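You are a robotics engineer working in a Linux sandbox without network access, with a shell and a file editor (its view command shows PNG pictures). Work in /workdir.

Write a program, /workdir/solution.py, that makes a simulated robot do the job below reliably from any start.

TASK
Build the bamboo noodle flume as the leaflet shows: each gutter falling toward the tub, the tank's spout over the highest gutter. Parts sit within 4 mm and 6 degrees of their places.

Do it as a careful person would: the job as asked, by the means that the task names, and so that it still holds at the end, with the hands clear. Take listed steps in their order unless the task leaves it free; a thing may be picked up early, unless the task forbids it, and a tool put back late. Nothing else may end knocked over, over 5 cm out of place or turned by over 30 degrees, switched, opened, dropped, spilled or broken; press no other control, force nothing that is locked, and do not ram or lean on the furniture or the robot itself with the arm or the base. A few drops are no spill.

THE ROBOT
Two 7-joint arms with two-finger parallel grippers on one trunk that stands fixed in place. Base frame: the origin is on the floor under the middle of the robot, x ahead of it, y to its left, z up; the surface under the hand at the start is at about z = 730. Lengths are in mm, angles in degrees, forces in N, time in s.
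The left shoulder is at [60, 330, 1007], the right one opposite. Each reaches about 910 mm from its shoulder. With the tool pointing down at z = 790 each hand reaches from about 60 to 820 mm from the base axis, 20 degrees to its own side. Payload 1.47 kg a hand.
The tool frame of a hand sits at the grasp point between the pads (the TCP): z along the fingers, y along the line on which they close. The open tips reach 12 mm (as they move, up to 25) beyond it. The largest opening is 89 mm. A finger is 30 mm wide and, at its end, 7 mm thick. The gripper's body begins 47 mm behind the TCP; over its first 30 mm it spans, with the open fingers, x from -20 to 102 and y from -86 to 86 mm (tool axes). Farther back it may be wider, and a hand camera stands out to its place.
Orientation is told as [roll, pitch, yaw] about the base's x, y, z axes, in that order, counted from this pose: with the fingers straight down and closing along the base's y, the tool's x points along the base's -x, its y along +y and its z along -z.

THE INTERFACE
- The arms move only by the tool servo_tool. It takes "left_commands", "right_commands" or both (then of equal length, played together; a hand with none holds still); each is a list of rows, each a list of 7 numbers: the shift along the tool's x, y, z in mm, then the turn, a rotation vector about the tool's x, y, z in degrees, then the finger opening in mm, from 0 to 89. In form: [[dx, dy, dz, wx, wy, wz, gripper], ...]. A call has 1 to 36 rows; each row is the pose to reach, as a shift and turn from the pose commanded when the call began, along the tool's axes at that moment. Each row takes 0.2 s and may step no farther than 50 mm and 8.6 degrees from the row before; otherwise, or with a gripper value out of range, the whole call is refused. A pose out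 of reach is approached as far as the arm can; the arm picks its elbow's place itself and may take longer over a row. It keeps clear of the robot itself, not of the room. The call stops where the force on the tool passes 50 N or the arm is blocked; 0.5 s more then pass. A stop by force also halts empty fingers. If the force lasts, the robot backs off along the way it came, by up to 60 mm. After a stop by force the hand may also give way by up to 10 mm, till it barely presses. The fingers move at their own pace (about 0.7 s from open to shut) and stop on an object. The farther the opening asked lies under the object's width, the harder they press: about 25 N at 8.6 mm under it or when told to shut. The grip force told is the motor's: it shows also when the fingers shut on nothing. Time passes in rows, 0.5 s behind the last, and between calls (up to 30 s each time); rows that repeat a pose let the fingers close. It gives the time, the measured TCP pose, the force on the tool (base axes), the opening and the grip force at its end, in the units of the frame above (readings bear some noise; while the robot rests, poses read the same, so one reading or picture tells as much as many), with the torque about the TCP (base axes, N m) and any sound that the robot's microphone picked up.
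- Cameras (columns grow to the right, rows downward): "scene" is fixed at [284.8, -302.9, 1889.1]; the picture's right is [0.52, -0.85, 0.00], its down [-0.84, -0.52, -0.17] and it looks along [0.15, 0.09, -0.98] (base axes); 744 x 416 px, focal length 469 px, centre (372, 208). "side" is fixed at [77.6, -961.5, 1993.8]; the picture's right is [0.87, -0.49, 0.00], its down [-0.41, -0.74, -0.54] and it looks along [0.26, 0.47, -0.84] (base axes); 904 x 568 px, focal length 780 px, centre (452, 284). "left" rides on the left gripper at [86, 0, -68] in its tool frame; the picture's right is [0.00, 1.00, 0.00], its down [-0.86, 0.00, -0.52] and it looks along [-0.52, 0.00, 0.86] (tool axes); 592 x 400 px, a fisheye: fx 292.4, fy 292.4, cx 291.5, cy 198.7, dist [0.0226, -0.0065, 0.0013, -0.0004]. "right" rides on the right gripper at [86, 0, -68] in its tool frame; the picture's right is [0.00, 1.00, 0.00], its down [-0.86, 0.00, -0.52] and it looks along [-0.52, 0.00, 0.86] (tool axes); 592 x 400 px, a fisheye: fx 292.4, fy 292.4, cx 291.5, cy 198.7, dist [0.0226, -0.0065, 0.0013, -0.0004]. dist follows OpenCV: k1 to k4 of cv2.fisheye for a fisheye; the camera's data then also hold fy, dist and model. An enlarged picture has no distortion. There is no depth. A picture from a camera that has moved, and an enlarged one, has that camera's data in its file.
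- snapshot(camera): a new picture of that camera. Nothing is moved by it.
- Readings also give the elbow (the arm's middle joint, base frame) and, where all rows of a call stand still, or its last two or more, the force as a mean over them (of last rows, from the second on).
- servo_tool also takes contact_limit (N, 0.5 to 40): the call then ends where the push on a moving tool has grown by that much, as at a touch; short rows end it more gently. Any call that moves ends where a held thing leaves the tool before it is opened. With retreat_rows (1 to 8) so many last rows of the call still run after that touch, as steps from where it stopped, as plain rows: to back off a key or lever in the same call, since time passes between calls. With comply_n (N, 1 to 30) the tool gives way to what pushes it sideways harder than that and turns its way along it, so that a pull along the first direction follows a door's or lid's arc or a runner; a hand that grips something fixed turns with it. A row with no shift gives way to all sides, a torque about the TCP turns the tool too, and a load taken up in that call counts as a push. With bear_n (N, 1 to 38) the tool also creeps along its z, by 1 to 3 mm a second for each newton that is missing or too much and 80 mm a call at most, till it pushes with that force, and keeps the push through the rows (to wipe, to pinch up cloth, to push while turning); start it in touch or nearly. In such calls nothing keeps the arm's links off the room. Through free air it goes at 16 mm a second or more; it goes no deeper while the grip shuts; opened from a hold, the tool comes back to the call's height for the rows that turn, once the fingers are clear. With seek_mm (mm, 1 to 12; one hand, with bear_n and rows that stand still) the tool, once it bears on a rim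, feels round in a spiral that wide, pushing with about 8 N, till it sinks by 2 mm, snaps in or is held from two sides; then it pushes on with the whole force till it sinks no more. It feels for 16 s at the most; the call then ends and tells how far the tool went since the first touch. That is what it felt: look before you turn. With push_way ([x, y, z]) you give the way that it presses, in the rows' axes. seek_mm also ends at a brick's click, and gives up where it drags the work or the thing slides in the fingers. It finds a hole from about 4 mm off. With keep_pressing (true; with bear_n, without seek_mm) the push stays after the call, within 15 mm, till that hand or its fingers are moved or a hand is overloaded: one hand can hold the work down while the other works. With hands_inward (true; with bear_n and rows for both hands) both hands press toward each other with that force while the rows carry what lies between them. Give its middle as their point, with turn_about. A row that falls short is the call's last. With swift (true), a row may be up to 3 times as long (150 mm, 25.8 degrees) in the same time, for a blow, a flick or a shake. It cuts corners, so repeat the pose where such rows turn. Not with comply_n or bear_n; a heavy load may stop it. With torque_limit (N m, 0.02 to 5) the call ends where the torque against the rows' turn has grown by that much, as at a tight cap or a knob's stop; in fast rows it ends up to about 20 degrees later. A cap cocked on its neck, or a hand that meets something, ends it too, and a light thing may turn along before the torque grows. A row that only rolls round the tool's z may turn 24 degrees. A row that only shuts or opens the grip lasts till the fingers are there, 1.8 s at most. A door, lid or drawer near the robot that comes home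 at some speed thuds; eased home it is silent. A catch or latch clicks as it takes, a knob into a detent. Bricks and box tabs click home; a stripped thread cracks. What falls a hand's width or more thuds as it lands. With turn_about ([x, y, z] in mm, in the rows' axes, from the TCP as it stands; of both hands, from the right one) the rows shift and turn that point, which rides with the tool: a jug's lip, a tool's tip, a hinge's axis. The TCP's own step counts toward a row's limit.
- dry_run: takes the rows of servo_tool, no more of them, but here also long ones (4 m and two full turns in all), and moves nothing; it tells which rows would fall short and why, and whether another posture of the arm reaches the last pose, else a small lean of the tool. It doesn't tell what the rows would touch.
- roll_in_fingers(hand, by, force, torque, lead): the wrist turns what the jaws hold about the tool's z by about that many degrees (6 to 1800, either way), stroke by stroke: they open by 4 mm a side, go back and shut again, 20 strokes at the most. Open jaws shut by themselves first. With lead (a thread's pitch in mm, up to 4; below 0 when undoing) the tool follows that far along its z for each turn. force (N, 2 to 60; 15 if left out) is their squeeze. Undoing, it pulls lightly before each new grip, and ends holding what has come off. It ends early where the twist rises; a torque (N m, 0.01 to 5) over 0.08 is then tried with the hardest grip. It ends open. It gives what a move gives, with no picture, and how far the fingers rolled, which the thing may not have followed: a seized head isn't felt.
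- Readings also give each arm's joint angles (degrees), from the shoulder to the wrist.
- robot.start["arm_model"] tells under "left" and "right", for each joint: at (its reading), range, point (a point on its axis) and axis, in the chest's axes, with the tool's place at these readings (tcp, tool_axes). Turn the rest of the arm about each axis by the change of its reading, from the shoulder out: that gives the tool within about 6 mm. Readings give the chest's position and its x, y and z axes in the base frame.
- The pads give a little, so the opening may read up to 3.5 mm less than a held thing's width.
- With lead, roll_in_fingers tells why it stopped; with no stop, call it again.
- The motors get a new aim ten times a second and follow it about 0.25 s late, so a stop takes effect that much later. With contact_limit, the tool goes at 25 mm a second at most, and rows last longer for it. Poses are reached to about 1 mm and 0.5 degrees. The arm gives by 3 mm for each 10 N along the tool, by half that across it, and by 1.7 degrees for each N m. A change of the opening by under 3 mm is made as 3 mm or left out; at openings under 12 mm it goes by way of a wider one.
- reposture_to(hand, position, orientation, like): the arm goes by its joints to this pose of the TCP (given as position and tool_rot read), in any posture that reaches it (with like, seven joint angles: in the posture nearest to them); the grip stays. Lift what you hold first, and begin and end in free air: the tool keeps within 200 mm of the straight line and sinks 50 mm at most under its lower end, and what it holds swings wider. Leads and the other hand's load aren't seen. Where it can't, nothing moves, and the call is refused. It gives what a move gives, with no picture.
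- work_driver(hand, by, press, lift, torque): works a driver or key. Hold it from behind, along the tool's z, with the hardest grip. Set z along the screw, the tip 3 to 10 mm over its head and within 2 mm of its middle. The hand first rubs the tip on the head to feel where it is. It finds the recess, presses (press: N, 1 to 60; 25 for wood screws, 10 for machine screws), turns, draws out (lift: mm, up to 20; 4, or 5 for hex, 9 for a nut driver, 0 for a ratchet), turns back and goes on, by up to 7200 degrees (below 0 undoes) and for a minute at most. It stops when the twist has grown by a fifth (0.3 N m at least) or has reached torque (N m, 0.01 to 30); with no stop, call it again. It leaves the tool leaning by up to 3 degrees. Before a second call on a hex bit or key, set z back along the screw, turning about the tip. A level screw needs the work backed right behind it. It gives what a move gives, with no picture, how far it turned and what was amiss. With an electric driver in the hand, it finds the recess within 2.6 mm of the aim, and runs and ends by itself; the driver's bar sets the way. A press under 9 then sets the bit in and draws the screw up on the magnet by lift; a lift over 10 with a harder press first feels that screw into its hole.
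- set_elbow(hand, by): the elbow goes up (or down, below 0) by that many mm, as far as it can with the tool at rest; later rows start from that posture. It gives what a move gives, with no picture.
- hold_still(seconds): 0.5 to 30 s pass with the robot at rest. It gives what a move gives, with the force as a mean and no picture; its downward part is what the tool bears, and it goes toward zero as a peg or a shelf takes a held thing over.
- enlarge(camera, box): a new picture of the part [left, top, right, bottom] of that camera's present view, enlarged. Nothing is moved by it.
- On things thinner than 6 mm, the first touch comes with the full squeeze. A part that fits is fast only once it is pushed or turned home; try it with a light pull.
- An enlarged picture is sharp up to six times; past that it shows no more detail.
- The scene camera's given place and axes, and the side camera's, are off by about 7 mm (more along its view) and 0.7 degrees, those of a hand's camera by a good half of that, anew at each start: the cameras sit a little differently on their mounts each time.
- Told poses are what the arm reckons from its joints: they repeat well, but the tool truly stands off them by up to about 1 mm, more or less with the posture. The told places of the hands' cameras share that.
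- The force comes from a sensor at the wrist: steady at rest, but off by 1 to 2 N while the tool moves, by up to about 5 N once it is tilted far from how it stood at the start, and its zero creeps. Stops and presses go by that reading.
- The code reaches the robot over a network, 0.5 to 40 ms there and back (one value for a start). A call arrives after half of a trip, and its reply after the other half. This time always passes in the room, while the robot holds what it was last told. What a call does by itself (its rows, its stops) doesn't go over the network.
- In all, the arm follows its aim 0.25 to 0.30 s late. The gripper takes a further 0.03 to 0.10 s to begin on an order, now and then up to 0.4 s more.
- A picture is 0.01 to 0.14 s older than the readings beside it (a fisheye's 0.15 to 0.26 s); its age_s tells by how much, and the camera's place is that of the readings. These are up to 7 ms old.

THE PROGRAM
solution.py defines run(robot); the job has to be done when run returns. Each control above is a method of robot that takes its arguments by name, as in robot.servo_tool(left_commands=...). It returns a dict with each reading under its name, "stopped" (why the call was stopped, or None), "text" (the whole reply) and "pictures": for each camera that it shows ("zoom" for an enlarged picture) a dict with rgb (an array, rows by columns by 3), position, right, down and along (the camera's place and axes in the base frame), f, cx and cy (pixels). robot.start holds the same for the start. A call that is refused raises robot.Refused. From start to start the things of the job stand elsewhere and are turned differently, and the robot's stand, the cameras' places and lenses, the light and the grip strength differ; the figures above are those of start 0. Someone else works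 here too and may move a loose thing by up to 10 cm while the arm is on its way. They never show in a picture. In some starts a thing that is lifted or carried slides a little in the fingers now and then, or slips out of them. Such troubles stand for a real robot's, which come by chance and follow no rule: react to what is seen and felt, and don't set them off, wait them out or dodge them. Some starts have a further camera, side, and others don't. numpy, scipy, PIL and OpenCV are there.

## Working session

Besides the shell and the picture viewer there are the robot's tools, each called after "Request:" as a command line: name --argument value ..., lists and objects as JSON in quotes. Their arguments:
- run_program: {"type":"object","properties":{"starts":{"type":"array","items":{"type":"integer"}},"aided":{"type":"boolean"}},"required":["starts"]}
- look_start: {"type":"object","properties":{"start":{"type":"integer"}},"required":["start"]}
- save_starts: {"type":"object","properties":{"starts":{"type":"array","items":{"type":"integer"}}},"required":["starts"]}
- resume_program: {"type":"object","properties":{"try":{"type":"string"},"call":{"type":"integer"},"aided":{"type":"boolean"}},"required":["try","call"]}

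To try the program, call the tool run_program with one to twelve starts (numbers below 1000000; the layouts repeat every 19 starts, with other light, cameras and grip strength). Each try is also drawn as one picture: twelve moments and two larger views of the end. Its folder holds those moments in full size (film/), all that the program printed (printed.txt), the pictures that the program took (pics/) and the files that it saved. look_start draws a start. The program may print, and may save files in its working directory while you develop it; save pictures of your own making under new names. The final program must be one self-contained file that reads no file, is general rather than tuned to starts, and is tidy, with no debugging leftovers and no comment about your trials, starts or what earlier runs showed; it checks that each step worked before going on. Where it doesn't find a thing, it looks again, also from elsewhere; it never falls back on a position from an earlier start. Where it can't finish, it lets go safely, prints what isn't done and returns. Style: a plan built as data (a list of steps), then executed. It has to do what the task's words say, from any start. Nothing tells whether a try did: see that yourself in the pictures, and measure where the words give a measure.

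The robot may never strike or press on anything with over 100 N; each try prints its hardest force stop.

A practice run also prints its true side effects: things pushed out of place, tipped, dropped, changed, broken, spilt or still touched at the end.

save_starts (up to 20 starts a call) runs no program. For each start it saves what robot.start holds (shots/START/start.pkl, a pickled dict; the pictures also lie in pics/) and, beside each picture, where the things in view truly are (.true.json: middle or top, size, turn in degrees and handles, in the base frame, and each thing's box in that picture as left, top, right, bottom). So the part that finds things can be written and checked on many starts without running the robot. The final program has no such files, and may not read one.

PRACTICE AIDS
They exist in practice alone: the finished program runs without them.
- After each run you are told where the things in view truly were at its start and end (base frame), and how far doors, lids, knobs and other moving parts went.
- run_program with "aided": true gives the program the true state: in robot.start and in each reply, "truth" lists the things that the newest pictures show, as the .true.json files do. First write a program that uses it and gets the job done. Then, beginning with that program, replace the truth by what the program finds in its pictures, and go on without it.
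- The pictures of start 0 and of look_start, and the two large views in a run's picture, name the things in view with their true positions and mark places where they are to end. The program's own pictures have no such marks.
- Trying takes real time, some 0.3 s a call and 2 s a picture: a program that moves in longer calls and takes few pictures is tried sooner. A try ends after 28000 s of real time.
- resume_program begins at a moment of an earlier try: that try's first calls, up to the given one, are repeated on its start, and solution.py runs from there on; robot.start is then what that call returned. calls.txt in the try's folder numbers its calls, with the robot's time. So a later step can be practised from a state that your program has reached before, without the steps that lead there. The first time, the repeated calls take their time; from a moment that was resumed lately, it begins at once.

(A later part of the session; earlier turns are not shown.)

```bash
cd /workdir; cat src/4_hand.py
```

```text
# ---------------------------------------------------------------------------------------------
# The arms
# ---------------------------------------------------------------------------------------------

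class Trouble(Exception):
    """Something didn't go as planned; the step is begun again from a fresh look."""


class Slipped(Trouble):
    """The part has left the fingers."""


class Moved(Trouble):
    """A thing isn't where it was last seen."""


class Stuck(Trouble):
    """No way is seen to go on with a step."""


FINGERS_DOWN = np.diag([1.0, -1.0, -1.0])
TOLD_ZERO = np.diag([-1.0, 1.0, -1.0])
CAMERA_AT, CAMERA_PITCH = np.array([86.0, 0.0, -68.0]), 31.0
TALLEST_PART = 170.0


def attitude(heading, lean=0.0, roll=0.0):
    """The camera is on the side of the heading; with a lean the fingers point that way too."""
    return Rotation.from_euler("ZXY", [heading, roll, -lean], degrees=True).as_matrix() @ FINGERS_DOWN


def ramp(excess, scale):
    return (max(excess, 0.0) / scale) ** 2


class Hand:
    UPPER_ARM, FOREARM, WRIST_LENGTH, WRIST_OFFSET, FOREARM_KINK = 297.7, 351.2, 247.0, 76.0, 12.75

    def __init__(self, robot, side):
        self.robot, self.side = robot, side
        self.sign = 1 if side == "left" else -1
        self.shoulder = np.array([60.0, 330.0 * self.sign, 1007.0])
        self.mount = np.zeros(6)
        self.load = None                            # the part in the fingers
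        self.held = None                            # its pose in the tool's frame
        self.grip = None                            # the way that it is held
        self.whole_view = None                      # the last picture that wasn't enlarged
        self.parked = self.at_rest = False
        self.read(robot.start)
        self.opening = float(np.clip(self.gap, 0, 89))

    def read(self, reply):
        told = Rotation.from_euler("xyz", reply[f"{self.side}_tool_rot"], degrees=True)
        self.tool = Pose(reply[f"{self.side}_position"], told.as_matrix() @ TOLD_ZERO)
        self.gap, self.elbow = reply[f"{self.side}_finger_gap"], reply[f"{self.side}_elbow"]
        self.joints, self.at_rest = np.array(reply[f"{self.side}_joint angles"]), False
        if self.load:
            self.load.pose = self.tool * self.held

    def azimuth(self, point):
        return bearing(point - self.shoulder)

    # What the arm can do

    def posture(self, tool):
        """With the elbow up: the wrist, the elbow, the wrist's bend and the hand's twist."""
        x, _, z = tool.R.T
        heel = tool.p - self.WRIST_LENGTH * z
        forearm = unit(heel - self.shoulder)
        for _ in range(3):
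            offset = unit(forearm - forearm @ z * z)
            wrist = heel - self.WRIST_OFFSET * offset
            span = np.linalg.norm(wrist - self.shoulder)
            ahead = (wrist - self.shoulder) / span
            up = unit(EZ - ahead[2] * ahead)
            cosine = (self.FOREARM ** 2 + span ** 2 - self.UPPER_ARM ** 2) / (2 * self.FOREARM * span)
            dip = np.arccos(np.clip(cosine, -1, 1))
            axis = dip + np.radians(self.FOREARM_KINK)
            forearm = np.cos(axis) * ahead - np.sin(axis) * up
        elbow = wrist - self.FOREARM * (np.cos(dip) * ahead - np.sin(dip) * up)
        bend = np.degrees(np.arctan2(-z @ (np.sin(axis) * ahead + np.cos(axis) * up), z @ forearm))
        return wrist, elbow, bend, angle_between(x, offset)

    def spare_reach(self, tool):
        return self.UPPER_ARM + self.FOREARM - np.linalg.norm(self.posture(tool)[0] - self.shoulder)

    def strain(self, tool):
        """0 for an easy pose, more near the arm's limits, infinite beyond them."""
        wrist, _, bend, twist = self.posture(tool)
        span = np.linalg.norm(wrist - self.shoulder)
        spare = self.UPPER_ARM + self.FOREARM - span
        if spare < 5 or span < 170 or not 10 < bend < 150 or twist > 160:
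            return np.inf
        return ramp(45 - spare, 20) + ramp(230 - span, 30) + ramp(30 - bend, 10) + ramp(twist - 90, 40)

    def body_points(self, tool):
        """Points of the gripper's body and of the forearm's underside."""
        wrist, elbow, _, _ = self.posture(tool)
        side = 45 * unit(np.cross(wrist - elbow, EZ))
        under = [spaced(wrist, elbow, 20) + shift for shift in (-62 * EZ, side - 40 * EZ, -side - 40 * EZ)]
        return np.vstack([tool.out(GRIPPER_BODY), *under])

    def crowding(self, tool, gaps, relief):
        """0 if the hand has ample room at and above this pose, infinite if it would touch."""
        fingers = tool.out(np.vstack([p for gap in gaps for p in finger_parts(round(gap))]))
        body, least = self.body_points(tool), np.inf
        for margin, cost in ((2, 9), (4, 5), (8, 2), (12, 0.7), (20, 0)):
            if ((fingers[:, 2] < relief.under(fingers, margin) + 1).any()
                    or (body[:, 2] < relief.under(body, margin + 4) + margin / 2 + 4).any()):
                break
            least = cost
        return least

    def clear_height(self, tool, relief, margin, floor=TABLE):
        """The lowest height of this pose at which hand and load clear everything by the margin."""
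        own = [*finger_parts(round(self.gap)), *finger_parts(round(self.opening))]
        if self.load:
            own.append(self.held.out(self.load.shape.cloud[::23]))
        points = np.vstack([tool.out(np.vstack(own)), self.body_points(tool)])
        ground = np.maximum(relief.under(points, margin), floor)
        return tool.p[2] + (ground + margin - points[:, 2]).max()

    def within_reach(self, tool):
        """The pose, drawn toward the shoulder as far as the arm needs."""
        inward = unit((self.shoulder - tool.p) * [1, 1, 0])
        for _ in range(40):
            if self.spare_reach(tool) > 20:
                break
            tool = tool.shifted(10 * inward)
        return tool

    def between(self, a, b, step, turn_step):
        """Poses from a (left out) to b; the hand turns the way that keeps clear of its stop."""
        ends = []
        for pose in (a, b):
            angles = Rotation.from_matrix(pose.R @ FINGERS_DOWN).as_euler("ZXY", degrees=True)
            azimuth = self.azimuth(pose.p - self.WRIST_LENGTH * pose.R[:, 2])
            ends.append(np.r_[pose.p, azimuth + wrap(angles[0] - azimuth), -angles[2], angles[1]])
        change = ends[1] - ends[0]
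        count = np.ceil(max(np.linalg.norm(change[:3]) / step, np.abs(change[3:]).sum() / turn_step, 1))
        return [Pose(v[:3], attitude(*v[3:])) for v in np.linspace(*ends, int(count) + 1)[1:]]

    def route(self, goal, relief, floor):
        """Waypoints that rise, cross over everything and come down above the goal."""
        start, best = self.tool, None
        if np.linalg.norm((goal.p - start.p)[:2]) < 25:
            floor = TABLE
        for margin, pull in itertools.product((26, 14, 8), (0, 60, 130, 220)):
            corners = [start, goal]
            if pull:
                corners[1:1] = [c.shifted(pull * unit((self.shoulder - c.p) * [1, 1, 0]))
                                if self.spare_reach(c) < 200 else c for c in corners]
            track = [start] + [p for a, b in zip(corners, corners[1:]) for p in self.between(a, b, 22, 7)]
            heights = np.array([self.clear_height(p, relief, margin, floor - margin) for p in track])
            heights[[0, -1]] = np.maximum(heights[[0, -1]], [start.p[2], goal.p[2]])
            padded = np.pad(heights, 1, "edge")
            heights = np.max([padded[:-2], heights, padded[2:]], 0)
            heights = np.minimum(np.maximum.accumulate(heights), np.maximum.accumulate(heights[::-1])[::-1])
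            track = [p.at_height(z) for p, z in zip(track, heights)]
            spare = min(self.spare_reach(p) for p in track)
            if best is None or spare > best[0]:
                best = spare, track
            if spare > 6:
                break
        return best[1]

    def viewpoint(self, point, relief, distance, aside, slant):
        """The cost and the pose to look down on a point at a slant; aside turns it round that point."""
        options = []
        for lean, swing in itertools.product(range(-10, 31 + slant, 10), (0, -30, 30, -60, 60)):
            heading = self.azimuth(point) + aside + swing
            R = attitude(heading, lean)
            sight = attitude(heading, lean - CAMERA_PITCH + 8)[:, 2]
            wish = Pose(point - distance * sight - R @ CAMERA_AT, R)
            tool = self.within_reach(wish)
            tool = self.within_reach(tool.at_height(max(tool.p[2], self.clear_height(tool, relief, 26))))
            cost = np.linalg.norm(tool.p - wish.p) / 40 + abs(abs(lean - 25) - slant) / 12 + abs(swing) / 40
            options.append((cost + self.strain(tool), tool))
        return min(options, key=lambda option: option[0])

    # What the arm does

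    def send(self, poses, **options):
        """Follows poses that lie a row apart; returns why the arm stopped, or None."""
        self.parked = False
        for first in range(0, len(poses), 20):
            rows, undo = [], self.tool.inverse()
            for pose in poses[first:first + 20]:
                move = undo * pose
                rotation = Rotation.from_matrix(move.R).as_rotvec(degrees=True)
                rows.append([*map(float, move.p), *map(float, rotation), self.opening])
            reply = self.robot.servo_tool(**{f"{self.side}_commands": rows}, **options)
            self.read(reply)
            if self.load and (self.gap < self.grip.least_gap or "left the tool" in str(reply["stopped"])):
                raise Slipped(f"the {self.load.kind} slipped out of the fingers")
            if reply["stopped"]:
                return reply["stopped"]
            if np.linalg.norm(self.tool.p - pose.p) > 8:
                break
        return None

    def go(self, *waypoints, careful=False):
        """Moves through free air; if careful, slowly and only till it touches something."""
        step = 5 if careful else 30 if self.load else 40
        poses = [p for a, b in zip((self.tool, *waypoints), waypoints)
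                 for p in self.between(a, b, step, step / 4 if careful else 7.5)]
        if self.send(poses, **({"contact_limit": 8} if careful else {})):
            raise Trouble(f"the {self.side} hand met something on its way")
        if np.linalg.norm(self.tool.p - waypoints[-1].p) > 8:
            raise Trouble(f"the {self.side} arm can't reach its goal")

    def raise_elbow(self):
        sag = self.posture(self.tool)[1][2] - self.elbow[2]
        if sag > 40:
            before = self.joints, self.tool  # DEV
            self.read(self.robot.set_elbow(hand=self.side, by=float(sag)))
            note("elbow", self.side, sag, self.posture(self.tool)[1][2] - self.elbow[2], before[0].round(), self.joints.round(), self.tool.p - before[1].p)  # DEV

    def travel(self, goal, relief, floor=None, careful=False):
        """Goes to a pose over everything that is known, and no lower than the floor."""
        track = self.route(goal, relief, floor or TABLE + (70 if self.load else TALLEST_PART + 10))
        if track[0].p[2] > self.tool.p[2] + 2:
            self.go(track[0])
        self.raise_elbow()
        self.go(*track[1:])
        self.raise_elbow()
        if track[-1].p[2] > goal.p[2] + 2:
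            self.go(goal, careful=careful)

    def settle(self, goal, point):
        """Goes to a nearby pose and corrects it till a point of the tool's frame is in line."""
        self.go(goal, careful=True)
        for _ in range(3):
            miss = (goal.out(point) - self.tool.out(point)) * [1, 1, 0]
            if np.linalg.norm(miss) < 0.5:
                break
            self.go(self.tool.shifted(miss))

    def feel(self, shift, limit, step):
        """Goes straight on till it touches; returns whether it did."""
        poses = self.between(self.tool, self.tool.shifted(shift), step, 7.5)
        return self.send(poses, contact_limit=limit) is not None

    def rise(self, by):
        """Goes straight up, as far of that as the arm reaches."""
        while by > 15 and self.spare_reach(self.tool.shifted(by * EZ)) < 4:
            by -= 5
        self.go(self.tool.shifted(by * EZ))

    def set_opening(self, opening):
        self.opening = float(opening)
        self.send([self.tool] * 2)

    def look(self, points=None):
        """The camera's whole view, or an enlarged one of what lies around the points."""
        if not self.at_rest:
            self.read(self.robot.hold_still(seconds=0.5))
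            self.at_rest = True
        if points is None:
            picture = self.robot.snapshot(camera=self.side)["pictures"][self.side]
            self.whole_view = View(picture, self.tool, self.gap, self.mount)
            return self.whole_view
        whole = self.whole_view
        pixels = whole.project(whole.tool.out(self.tool.into(points)))
        size = np.array(whole.free.shape[::-1]) - 1
        lo = np.clip(pixels.min(0) - 14, 0, size - 100)
        hi = np.clip(pixels.max(0) + 14, lo + 100, size)
        reply = self.robot.enlarge(camera=self.side, box=[int(v) for v in (*lo, *hi)])
        return View(reply["pictures"]["zoom"], self.tool, self.gap, self.mount)

    def rest_pose(self):
        place = np.array([240.0, 640.0 * self.sign, 1080.0])
        return Pose(place, attitude(self.azimuth(place), 10))

    def unfold(self):
        """Goes to the rest pose, in a posture with the elbow up and the joints in mid-range."""
        self.opening = 89.0
        self.rise(max(1080 - self.tool.p[2], 1))
        rest = self.rest_pose()
        told = Rotation.from_matrix(rest.R @ TOLD_ZERO).as_euler("xyz", degrees=True)
        like = [-self.sign * self.azimuth(rest.p), -10, 0, 110, 0, 70, 0]
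        try:
            self.read(self.robot.reposture_to(hand=self.side, position=rest.p.tolist(),
                                              orientation=told.tolist(), like=like))
        except self.robot.Refused:
            self.go(rest)
        self.parked = True

    def park(self, relief):
        if not self.parked:
            try:
                self.travel(self.rest_pose(), relief)
                self.parked = abs(self.joints[2]) < 90
            except Trouble as trouble:
                print(f"Parking: {trouble}")
        if not self.parked:
            note("UNFOLD", self.side, self.joints.round())  # DEV
            self.unfold()


# ---------------------------------------------------------------------------------------------
# Choosing hand and grasp
# ---------------------------------------------------------------------------------------------

class Grip(namedtuple("Grip", "anchor depth slope width play leans cost overhang", defaults=[0, np.inf])):
    """A way to hold a part.

    anchor: where the pads meet its upper edge; depth: how far below that they reach; slope: of a
    wall that is pinched; play: room at each side of the open fingers; overhang: how far leaning
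    pads may reach past the anchor, which lets them take the part where it lies on its side.
    """

    @property
    def opening(self):
        return self.width + 2 * self.play

    @property
    def least_gap(self):
        return max(self.width - 12, 0.3 * self.width)


LEANS, GUTTER_LEANS = (-30, -15, 0, 10, 20, 30, 40, 50), (-40, -30, -15, 0, 15, 30, 40)
LYING_LEANS = (-105, -90, -75, -52, -45, -38, -30, 45, 52, 60, 75, 90, 105)
GRIPS = {
    **{k: [Grip((0, 0, SHAPES[k].height - PEG), 32, 0, 28, 8, LEANS),
           Grip((0, 0, SHAPES[k].height - PEG), 32, 0, 28, 7, LYING_LEANS, 3, 10.5)] for k in POSTS},
    "gutter": [Grip(GUTTER_FRAME.p, 26, 0, 44, 8, GUTTER_LEANS),
               *[Grip(GUTTER_FRAME.out(x * EX), 15, 0, 44, 7, GUTTER_LEANS, 2 + abs(x) / 30)
                 for x in (0, -50, 50)],
               *[Grip(GUTTER_FRAME.out([x, 19.8, 0]), 13, 21, 6, 5, GUTTER_LEANS, 6 + abs(x) / 30)
                 for x in (0, -40, 40)]],
    "tank": [Grip((0, 0, 80), 32, 0, 54, 8, LEANS),
             Grip((0, 0, 80), 36, 0, 54, 7, LYING_LEANS, 3, 18)],
    "cup": [Grip((0, 0, 55), 28, 0, 55, 8, LEANS),
            Grip((0, 23, 55), 18, 6, 8.5, 5, LEANS[:-1], 1.5),
            Grip((0, 0, 55), 30, 0, 55, 7, LYING_LEANS, 5, 18)],
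    "lid": [Grip((0, 0, 27), 12, 0, 17.4, 9, LEANS)],
    "tub": [Grip((0, 51.6, 37.3), 20, 16, 7, 9.5, LEANS[:-1])],
    "basket": [Grip((0, 45.8, 43), 10, 19.5, 5.5, 6, LEANS[:-1])],
}
Plan = namedtuple("Plan", "cost hand thing grip grasp goal")     # grasp: the tool in the part's frame


@lru_cache(maxsize=None)
def grasps(kind):
    """(cost, grip, tool pose in the part's frame) for the ways to hold a part, the best first."""
    found = []
    headings = {0: (0,), 180: (0, 180), 360: range(0, 360, 15)}[SHAPES[kind].period]
    for grip in GRIPS[kind] + [grip._replace(play=3.5, cost=grip.cost + 3) for grip in GRIPS[kind]]:
        tip = tip_length(grip.width)
        pad = lattice([-15, 0, tip - 38], [15, 0, tip], 1)
        for lean, side in itertools.product(grip.leans, (-1, 1) if grip.slope else (1,)):
            R = attitude(0, lean)
            x, _, z = (pad @ R.T).T
            ahead = -1 if lean < 0 else 1
            advance = min(-ahead * x[z <= z.min() + grip.depth].mean(), grip.overhang - (ahead * x).max())
            tool = Pose([ahead * advance, 0, -grip.depth - z.min()], R)
            wall = Pose(np.multiply(grip.anchor, [1, side, 1]), turn(-side * grip.slope * EX))
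            cost = grip.cost + min((lean / (18 if grip.depth < 13 else 28)) ** 2, 8) + (lean < 0) * 0.3
            found += [(cost, grip, wall * Pose(R=spin(heading)) * tool) for heading in headings]
    return sorted(found, key=lambda grasp: grasp[0])


def way_out(pose, tool):
    """The way that the fingers leave a part: up, or along themselves if it isn't upright."""
    return EZ if pose.R[2, 2] > 0.99 else -tool.R[:, 2]


def end_cost(hand, grip, pose, tool, relief):
    """The cost of taking or leaving a part at a pose, with the tool at the other pose."""
    hover = tool.shifted((grip.depth + 25) * way_out(pose, tool))
    cost = hand.strain(tool) if tool.R[2, 2] < -0.45 else np.inf
    if cost < np.inf:
        cost = max(cost, hand.strain(hover))
    if cost < np.inf:
        cost += hand.crowding(tool, (grip.width, grip.opening), relief)
    if cost < np.inf:
        cost += min(hand.strain(tool.shifted(130 * EZ)), 4) / 4
        if pose.R[2, 2] <= 0.99:
            cost += hand.crowding(hover, (grip.opening,), relief) / 4
    return cost + abs(wrap(bearing(tool.R[:, 0]) - hand.azimuth(tool.p))) / 150


def best_spin(hand, grip, grasp, kind, pose, relief, shunned=()):
    """The cost and the spin of a part at a pose that suits a grasp best, if the part is round.

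    Grasps cost more for each of the shunned (hand, tool attitude) pairs that they resemble.
    """
    options = []
    for angle in (0,) if SHAPES[kind].period else bearing(pose.R[2]) + np.arange(0, 360, 12):
        turned = Pose(R=spin(angle))
        tool = pose * turned * grasp
        dislike = sum(1 + 3 * np.allclose(tool.R, R, atol=0.25) for h, R in shunned if h is hand)
        options.append((end_cost(hand, grip, pose, tool, relief) + dislike, turned))
    return min(options, key=lambda option: option[0])


def plan_moves(hands, thing, goals, relief, shunned=()):
    """For each goal that one hand can bring a thing to, the cheapest plan."""
    options = list(itertools.product(grasps(thing.kind), hands))

    @lru_cache(maxsize=None)
    def taking(k):
        (_, grip, grasp), hand = options[k]
        return best_spin(hand, grip, grasp, thing.kind, thing.pose, relief, shunned)

    for goal in goals:
        best = Plan(np.inf, *[None] * 5)
        for k, ((cost, grip, grasp), hand) in enumerate(options):
            if cost >= best.cost:
                break
            extra, at_start = taking(k)
            if cost + extra < best.cost:
                leaving, at_goal = best_spin(hand, grip, grasp, thing.kind, goal, relief)
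                if cost + extra + leaving < best.cost:
                    best = Plan(cost + extra + leaving, hand, thing, grip, at_start * grasp,
                                goal * at_goal * at_start.inverse())
        if best.hand:
            yield best
```

```bash
cd /workdir; cat src/5_job.py
```

```text
# ---------------------------------------------------------------------------------------------
# The job
# ---------------------------------------------------------------------------------------------

# seat: the part's origin in the board's frame; entry: how far above the seat it meets what takes
# it; drop: how far above the seat it is let go; needs: the steps that it rests on.
Step = namedtuple("Step", "name kind seat entry drop needs")


def post_step(number, kind):
    seat = (POST_XS[number - 1], FLUME_Y, HOLE_FLOOR)
    return Step(f"post {number}", kind, seat, BOARD_TOP - HOLE_FLOOR, 0, ())


def shoulder_of(post):
    return HOLE_FLOOR + SHAPES[post].height - PEG


def gutter_step(name, number, post):
    seat = (np.mean(POST_XS[number - 1:number + 1]), FLUME_Y, shoulder_of(post))
    return Step(name, "gutter", seat, PEG, 0, (f"post {number}", f"post {number + 1}"))


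TANK_SEAT = (POST_XS[6], FLUME_Y, shoulder_of("tank post"))
STEPS = [
    Step("tub", "tub", (TUB_X, FLUME_Y, RECESS_FLOOR), BOARD_TOP - RECESS_FLOOR, 0, ()),
    Step("basket", "basket", (TUB_X, FLUME_Y, RECESS_FLOOR + 7.3), 30, 4, ("tub",)),
    post_step(7, "tank post"),
    post_step(6, "long post"),
    post_step(5, "long post"),
    post_step(4, "medium post"),
    post_step(3, "medium post"),
    post_step(2, "short post"),
    post_step(1, "short post"),
    gutter_step("lowest gutter", 1, "short post"),
    gutter_step("middle gutter", 3, "medium post"),
    gutter_step("highest gutter", 5, "long post"),
    Step("tank", "tank", TANK_SEAT, PEG, 0, ("post 7",)),
    Step("lid", "lid", np.add(TANK_SEAT, [0, 0, 73]), 7, 0, ("tank",)),
    Step("first cup", "cup", (CUP_XS[1], CUP_Y, RECESS_FLOOR), BOARD_TOP - RECESS_FLOOR, 0, ()),
    Step("second cup", "cup", (CUP_XS[0], CUP_Y, RECESS_FLOOR), BOARD_TOP - RECESS_FLOOR, 0, ()),
]

SURVEY = {"right": [(370, -700), (630, -700), (630, -450), (630, -200), (370, -200), (370, -450)],
          "left": [(370, 300), (370, 50), (630, 50), (630, 300)]}
SURVEY_HEIGHT = 1050.0
NUDGES = [(0, 0), (0, 0), *(1.6 * rays(4, -45)[[0, 2, 1, 3], :2]), (0, 0)]


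def misfit(thing, goal):
    """How far (mm) and by what angle a thing is off a pose; a round thing's spin doesn't count."""
    axes = (2, 0) if thing.shape.period else (2,)
    return (np.linalg.norm(thing.middle - goal.out(thing.shape.height / 2 * EZ)),
            max(angle_between(thing.pose.R[:, k], goal.R[:, k]) for k in axes))


def sits_at(thing, goal):
    shift, angle = misfit(thing, goal)
    return shift < 3.2 and angle < 4.5


class Job:
    def __init__(self, robot):
        self.world = World()
        self.hands = [Hand(robot, "left"), Hand(robot, "right")]
        self.done = {}                              # step name: the part in its place

    def use(self, hand):
        """Gets the other hand out of this one's way."""
        for other in self.hands:
            if other is not hand:
                other.park(self.world.relief())
        return hand

    # Looking

    def sweep(self, shift=(0, 0)):
        views = []
        for hand in self.hands:
            self.use(hand).opening = 89.0
            for spot in np.add(SURVEY[hand.side], shift):
                goal = hand.within_reach(Pose([*spot, SURVEY_HEIGHT], attitude(0, 30)))
                hand.travel(goal, self.world.relief(), SURVEY_HEIGHT - 30)
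                views.append(hand.look())
        return views

    def calibration_views(self, hand):
        """Near views of the board with the hand turned to either side and leaning."""
        board, views = self.world.board.pose, []
        centre = board.out([np.clip(board.into(hand.shoulder)[0], -220, 220), 0, 0])
        for back, left, heading, lean in ((20, -60, -80, 0), (20, 0, 0, 0), (20, 60, 80, 0), (50, 0, 0, 30)):
            goal = hand.within_reach(Pose(centre + [-back, left, 225], attitude(heading, lean)))
            goal = goal.at_height(max(goal.p[2], hand.clear_height(goal, self.world.relief(), 30)))
            self.use(hand).travel(hand.within_reach(goal), self.world.relief(), TABLE + TALLEST_PART + 25)
            views.append(hand.look())
        return views

    def calibrate(self, views, relief):
        """Calibrates each camera on its own, as the arms needn't agree on where the board is."""
        board = self.world.board
        a, b = [calibrate(hand.mount, [view for view in views if view.mount is hand.mount], board.pose, relief)
                for hand in self.hands]
        board.pose = Pose((a.p + b.p) / 2, spin(bearing(a.R[:, 0] + b.R[:, 0])))
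        note("mounts", *[hand.mount for hand in self.hands], board, a.p - b.p, bearing((b.R.T @ a.R)[:, 0]))  # DEV

    def survey(self):
        world, views = self.world, []
        for hand in self.hands:
            hand.unfold()
        for shift in ((0, 0), (90, 120), (-40, -120)):
            views += self.sweep(shift)
            world.discover(views, kinds=("board", "leaflet"))
            if not world.missing().keys() & {"board", "leaflet"}:
                break
        if world.board is None:
            raise Trouble("the board is nowhere to be seen")
        near = [view for hand in self.hands[::-1] for view in self.calibration_views(hand)]
        self.calibrate(views + near, Relief([]))
        world.discover(views + near[3::4])
        self.calibrate(views + near, world.relief(world.board))
        if world.missing().keys() - set(FITTINGS):
            world.discover(views + near + self.sweep((90, 120)))

    def move_over(self, point, hand=None, distance=230, aside=0, slant=0):
        """Aims a camera at a point from above: the given hand's, or that which gets there best."""
        relief = self.world.relief()
        options = [(h.viewpoint(point, relief, distance, aside, slant), h)
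                   for h in ([hand] if hand else self.hands)]
        (_, tool), hand = min(options, key=lambda option: option[0][0] + 0.5 * option[1].parked)
        self.use(hand).travel(tool, relief)
        if hand.opening < 89:
            hand.set_opening(89)
        return hand

    def scrutinize(self, thing):
        """Settles how a part lies by enlarged views from two sides; returns whether it is there."""
        hand, views, shape = None, [], thing.shape
        for aside in (-50, 50):
            hand = self.move_over(thing.middle, hand, 200, aside, slant=25)
            views.append(hand.look(np.vstack([thing.hull, ring(shape.radius, 0) + thing.middle])))
        for fallen in (True, False):
            starts = [pose for pose in shape.lookalikes(thing.pose, fallen)
                      if pose.out(shape.cloud)[:, 2].min() > TABLE - 12] or [thing.pose]
            quality, seen = best_fit(thing.kind, starts, views, self.world.relief(thing),
                                     tumbling(shape, thing.pose.R), 8)
            note("scrutiny", seen, quality)  # DEV
            thing.pose = seen.pose
        return quality > 0.6

    def seek(self, views, lo=WORK_LO, hi=WORK_HI):
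        """Adds the missing parts that the views show, whether they stand or have fallen."""
        for thing in self.world.discover(views, lo, hi, fallen_too=True):
            if thing.tilt > 0.1 and not self.scrutinize(thing):
                self.world.things.remove(thing)

    def search_near(self, point, kind):
        """Looks for a part that isn't where it was: from above, from the sides, then all over."""
        point, views = np.array([*point[:2], TABLE + 40]), []
        wanted = self.world.missing()[kind]
        for shift, aside in (((0, 0), 0), ((0, 90), -40), ((0, -90), 40), ((-80, 0), 0), ((80, 0), 0)):
            views.append(self.move_over(point + [*shift, 0], distance=300, aside=aside).look())
            self.world.forget_absent(views[-1])
            if len(views) in (3, 5):
                self.seek(views, point[:2] - 220, point[:2] + 220)
                if self.world.missing()[kind] < wanted:
                    return
        self.seek(views + self.sweep())

    def check_surroundings(self, view):
        """Finds again the parts that someone has moved; the plan is then made anew."""
        absent = self.world.forget_absent(view)
        for thing in absent:
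            if self.world.missing()[thing.kind]:
                self.search_near(thing.pose.p, thing.kind)
        if absent:
            raise Moved(f"the {absent[0].kind} wasn't where it had been")

    def find_again(self, thing):
        self.world.things.remove(thing)
        self.search_near(thing.pose.p, thing.kind)

    def look_anew(self, kind):
        """Forgets the loose parts of a kind and seeks them where they were, and all over."""
        for thing in self.world.loose(kind):
            self.find_again(thing)
        if self.world.missing()[kind]:
            self.seek(self.sweep((90, 120)) + self.sweep((-60, 0)))

    def confirm(self, thing, hand):
        """Refines a loose part's pose from an enlarged view; returns how far that moved it."""
        starts = thing.shape.lookalikes(thing.pose)
        ways = (tumbling(thing.shape, thing.pose.R, 5) if thing.tilt > 0.1
                else np.vstack([sliding(thing.shape, 5), motions([2 * EZ])]))
        quality, seen = best_fit(thing.kind, starts, [hand.look(thing.hull)], self.world.relief(thing), ways, 7)
        note("confirm", seen, quality, seen.pose.p - thing.pose.p)  # DEV
        if quality < 0.6:
            self.find_again(thing)
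            raise Moved(f"the {thing.kind} wasn't where it had been")
        shift = misfit(seen, thing.pose)[0]
        thing.pose = seen.pose
        return shift

    def locate_board(self, hand):
        """Takes the board's pose from a near view, which cancels the arm's own errors there."""
        world, view = self.world, hand.look()
        if hand.load:
            view = view.without(hand.load.hull)
        known, relief = world.board.pose, world.relief(world.board, hand.load)
        about = np.array([*hand.tool.p[:2], TABLE + BOARD_TOP])
        ways, quality = motions([4 * EX, 4 * EY, 2 * EZ], [0.6 * EZ]), 0.0
        for reach, if_under in ((0, 1), (16, 0.75), (104, 0.45)):
            if quality >= if_under:
                return
            shifts = lattice([-reach, -reach, 0], [reach, reach, 0], 8)
            quality, seen = best_fit("board", map(known.shifted, shifts), [view], relief, ways, 8, about)
            note("board", quality, seen.pose.out(known.into(about)) - about)  # DEV
            if quality > 0.75:
                world.set_board(seen.pose.at_height(TABLE))
                return

    def locate_load(self, hand):
        """Measures how the part sits in the fingers, where it may have slid or turned."""
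        thing, (x, y, z) = hand.load, hand.tool.R.T
        views = [hand.look(np.vstack([thing.hull, thing.hull - 15 * EZ]))]
        about, relief = hand.tool.out(10 * EZ), self.world.relief(thing)
        swing = min(6.0, np.degrees(5 / max(thing.shape.height, thing.shape.radius)))
        rolls = thing.kind == "gutter" or hand.grip.slope != 0
        turns = [swing * y, (5 if rolls else 0.7) * x] + [2 * z] * bool(thing.shape.period or rolls)
        ways = motions([3 * x, 1.5 * y, 3 * z], turns)
        quality, seen = best_fit(thing.kind, [thing.pose], views, relief, ways, 6, about)
        for pitches in ((0,), (-2 * swing, 2 * swing, -4 * swing, 4 * swing)):
            if quality > 0.9:
                break
            starts = [thing.pose.turned(turn(pitch * y + roll * x), about).shifted(-slide * EZ)
                      for pitch in pitches for slide in range(-5, 31, 5)
                      for roll in ((0, -10, 10, -20, 20) if rolls else (0,))]
            other = best_fit(thing.kind, starts, views, relief, ways, 6, about)
            if other[0] > quality + 0.08:
                quality, seen = other
        note("load", thing.kind, quality, "foot", (seen.pose.p - thing.pose.p) @ spin(bearing(x)), "rot", Rotation.from_matrix(hand.tool.R.T @ seen.pose.R @ thing.pose.R.T @ hand.tool.R).as_rotvec(degrees=True), hand.gap)  # DEV
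        if quality > 0.6:
            hand.held, thing.pose = hand.tool.inverse() * seen.pose, seen.pose

    def is_in_place(self, thing, step, hand=None):
        """Looks whether a part sits on its seat; if not, its pose becomes what the pictures show."""
        world, seen, quality = self.world, thing, 0.0
        for aside in (None, 0, 60, -60)[hand is None:]:
            if aside is not None:
                hand = self.move_over(thing.pose.out(thing.shape.height * EZ), hand, 180, aside, slant=25)
            self.locate_board(hand)
            goal, views = world.board.pose * Pose(step.seat), [hand.look(thing.hull)]
            swing = min(4.0, np.degrees(4 / max(thing.shape.height, thing.shape.radius)))
            turns = [swing * EX, swing * EY] + [2 * swing * EZ] * bool(thing.shape.period)
            starts = [goal.shifted(z * EZ) for z in (0, step.entry / 2, step.entry)]
            quality, seen = best_fit(thing.kind, starts, views, world.relief(thing),
                                     motions(3.5 * np.eye(3), turns))
            note("verify", step.name, quality, goal.into(seen.middle) - thing.shape.height / 2 * EZ, Rotation.from_matrix(goal.R.T @ seen.pose.R).as_rotvec(degrees=True))  # DEV
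            if quality > 0.6 and sits_at(seen, goal):
                return True
        thing.seat, thing.pose = None, seen.pose
        if quality < 0.6:
            self.find_again(thing)
        return False

    # Handling

    def choose(self, things, goal, shunned):
        """The best plan for one of the things, or else one that ends on the table, where the thing
        can be gripped anew. Things that lie on the board are in the way and come first."""
        world = self.world
        for group in ([t for t in things if world.is_over_board(t)], things):
            plans = [plan for thing in group
                     for plan in plan_moves(self.hands, thing, [goal], world.relief(thing), shunned)]
            direct = bool(plans)
            plans = plans or [plan for thing in group for plan in self.relays(thing, goal, shunned)]
            if plans:
                return min(plans, key=lambda plan: plan.cost), direct
        raise Stuck(f"no hand can bring the {things[0].kind} to its place")

    def relays(self, thing, goal, shunned):
        """A few plans that leave a thing on the table: upright, where a hand can take it on to
        the goal, or else still lying, where a hand has the room to stand it up."""
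        relief, plans = self.world.relief(thing), []
        for lying in (False, True)[:1 + (thing.tilt > 45)]:
            rests = self.world.resting_places(thing, thing.pose.R if lying else np.eye(3))
            for first in plan_moves(self.hands, thing, itertools.islice(rests, 120), relief, shunned):
                laid = Thing(thing.kind, first.goal)
                then = Pose([*laid.middle[:2], TABLE], goal.R) if lying else goal
                plans += [first._replace(cost=first.cost + onward.cost)
                          for onward in plan_moves(self.hands, laid, [then], relief)]
                if len(plans) == 10:
                    break
            if plans:
                break
        return plans

    def take(self, plan):
        """Grips the part and lifts it a little."""
        hand, thing, grip = self.use(plan.hand), plan.thing, plan.grip
        tool = thing.pose * plan.grasp
        back = way_out(thing.pose, tool)
        hover = tool.shifted((grip.depth + 25) * back)
        hand.opening = grip.opening
        hand.travel(hover, self.world.relief(), careful=True)
        self.check_surroundings(hand.look())
        if self.confirm(thing, hand) > 5:
            raise Moved(f"the {thing.kind} wasn't where it had been")
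        tool = thing.pose * plan.grasp
        hand.settle(tool.shifted((grip.depth + 15) * back), np.zeros(3))
        if hand.feel(back * (back @ (tool.p - hand.tool.p)), 5, 5) and back @ (hand.tool.p - tool.p) > 3:
            hand.go(hover)
            raise Trouble(f"the fingers met something above the {thing.kind}")
        hand.set_opening(0)
        note("gap", hand.gap, hand.tool.p - tool.p)  # DEV
        if not max(grip.least_gap, grip.width - 6) <= hand.gap <= grip.width + 5:
            hand.set_opening(grip.opening)
            hand.go(hover)
            raise Trouble(f"the fingers didn't close on the {thing.kind}")
        held = hand.tool.inverse() * thing.pose
        centred = (plan.grasp.inverse().p[1] - held.p[1]) * EY
        hand.load, hand.held, hand.grip = thing, held.shifted(centred), grip
        if hand.feel(22 * EZ, 12, 5):
            raise Trouble(f"the {thing.kind} is stuck")
        expected = thing.middle
        self.locate_load(hand)
        if (expected - thing.middle)[2] > 0.55 * grip.depth:
            raise Trouble(f"the {thing.kind} has slid to the fingertips")

    def goal_for_load(self, hand, goal):
        """The goal, spun to suit the way that the part now sits in the hand; None if none does."""
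        cost, turned = best_spin(hand, hand.grip, hand.held.inverse(), hand.load.kind, goal,
                                 self.world.relief(hand.load))
        return goal * turned if cost < np.inf else None

    def set_down(self, hand, goal, entry=0.0, drop=0.0, on_board=False):
        """Brings the load over its goal, lines it up by eye and lowers it till it rests there."""
        world, thing = self.world, hand.load
        seat = world.board.pose.inverse() * goal

        def height():
            return thing.pose.p[2] - goal.p[2] - drop

        hand.travel(goal.shifted((entry + 32) * EZ) * hand.held.inverse(), world.relief(thing), careful=True)
        self.locate_load(hand)
        for nudge in NUDGES:
            for _ in range(3):
                if on_board:
                    self.locate_board(hand)
                    goal = world.board.pose * seat
                shift, angle = misfit(thing, goal.at_height(thing.pose.p[2]))
                hand.settle(goal.shifted([*nudge, entry + 7]) * hand.held.inverse(), hand.held.p)
                if shift < 4 and angle < 3:
                    break
                self.locate_load(hand)
            hand.feel(-(height() + (0 if drop else 5)) * EZ, 5, 2)
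            note("lowered", thing.kind, height(), (thing.pose.p - goal.p)[:2], nudge)  # DEV
            if 2 < height() < entry - 1 and not drop:
                hand.feel(-(height() + 4) * EZ, 10, 1.5)
                note("pressed", thing.kind, height(), (thing.pose.p - goal.p)[:2], nudge)  # DEV
            self.locate_load(hand)
            if height() < 2.8:
                self.let_go(hand)
                thing.pose = goal.shifted((thing.pose.p - goal.p) * [1, 1, 0])
                return
            hand.rise(max(entry + 12 - drop - height(), 8))
            self.locate_load(hand)
        raise Trouble(f"the {thing.kind} doesn't go into its place")

    def let_go(self, hand):
        hand.load = None
        hand.set_opening(hand.grip.opening)
        hand.send(hand.between(hand.tool, hand.tool.shifted((hand.grip.depth + 16) * EZ), 8, 7.5))

    def put_aside(self, hand, origin):
        """Leaves the load where it came from, or else at a free spot, or else right below."""
        thing = hand.load
        places = itertools.islice(self.world.resting_places(thing), 60)
        if origin.R[2, 2] > 0.999 and origin.p[2] < TABLE + HOLE_FLOOR + 3:
            places = itertools.chain([origin], places)
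        goals = filter(None, (self.goal_for_load(hand, place) for place in places))
        for goal in itertools.islice(goals, 3):
            try:
                self.set_down(hand, goal, BOARD_TOP - HOLE_FLOOR if goal.p[2] > TABLE + 4 else 0)
                return
            except Slipped:
                raise
            except Trouble as trouble:
                print(f"Putting the {thing.kind} aside: {trouble}")
        hand.feel((TABLE - 5 - thing.hull[:, 2].min()) * EZ, 5, 4)
        self.let_go(hand)

    def move(self, plan, step=None):
        """Carries out a plan that ends on a step's seat, or on the table; the hand ends empty."""
        hand, thing, origin = plan.hand, plan.thing, plan.thing.pose
        try:
            try:
                self.take(plan)
                goal = self.goal_for_load(hand, plan.goal)
                if goal is None:
                    raise Trouble(f"the {thing.kind} sits badly in the fingers")
                if step:
                    self.set_down(hand, goal.shifted(-step.drop * EZ), step.entry, step.drop, True)
                else:
                    self.set_down(hand, goal)
            except Trouble as trouble:
                if hand.load and not isinstance(trouble, Slipped):
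                    note("ASIDE", trouble)  # DEV
                    self.put_aside(hand, origin)
                raise
        except Slipped:
            note("SLIP", thing, hand.tool)  # DEV
            hand.load = None
            hand.rise(40)
            self.find_again(thing)
            raise

    def attempt(self, step, shunned):
        """One move of a part toward its place; returns whether the step is then done."""
        world, loose = self.world, self.world.loose(step.kind)
        if not loose:
            raise Stuck(f"no {step.kind} is to be seen")
        seat = world.board.pose * Pose(step.seat)
        thing, hand = next((t for t in loose if sits_at(t, seat)), None), None
        if thing is None:
            goal = seat.shifted(step.drop * EZ)
            plan, _ = self.choose(loose, goal, shunned)
            thing = plan.thing
            self.check_surroundings(self.move_over(thing.middle, plan.hand).look())
            self.confirm(thing, plan.hand)
            plan, direct = self.choose([thing], goal, shunned)
            hand, tool = plan.hand, thing.pose * plan.grasp
            note("plan", step.name, plan.hand.side, plan.cost, direct, tool, plan.goal * plan.grasp)  # DEV
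            try:
                self.move(plan, step if direct else None)
            except Trouble as trouble:
                if not isinstance(trouble, (Moved, Slipped)):
                    shunned.append((hand, tool.R))
                raise
            if not direct:
                return False
        if not self.is_in_place(thing, step, hand):
            return False
        thing.seat = Pose(step.seat)
        thing.pose = world.board.pose * thing.seat
        self.done[step.name] = thing
        return True

    def carry_out(self, step):
        shunned, looked_anew = [], False
        for _ in range(10):
            try:
                if self.attempt(step, shunned):
                    return
            except Trouble as trouble:
                print(f"{step.name}: {trouble}")
                note("TROUBLE", step.name, trouble)  # DEV
                if isinstance(trouble, Stuck):
                    if looked_anew:
                        return
                    looked_anew = True
                    self.look_anew(step.kind)
                elif not isinstance(trouble, (Moved, Slipped)):
                    self.clear_hands()

    def inspect(self):
        """Looks once more at the parts that lie on top; those out of place count as not done."""
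        covered = {name for step in STEPS if step.name in self.done for name in step.needs}
        for step in STEPS:
            if step.name in self.done.keys() - covered and not self.is_in_place(self.done[step.name], step):
                del self.done[step.name]

    def build(self):
        self.survey()
        for _ in range(2):
            for step in STEPS:
                if step.name not in self.done and all(name in self.done for name in step.needs):
                    self.carry_out(step)
            self.inspect()
            if len(self.done) == len(STEPS):
                return

    def clear_hands(self):
        for hand in self.hands:
            hand.park(self.world.relief())


def run(robot):
    job = Job(robot)
    try:
        job.build()
    except (Trouble, robot.Refused) as trouble:
        print(f"Stopped: {trouble}")
    job.clear_hands()
    left = [step.name for step in STEPS if step.name not in job.done]
    print("Not done: " + ", ".join(left) if left else "The flume is built.")
```

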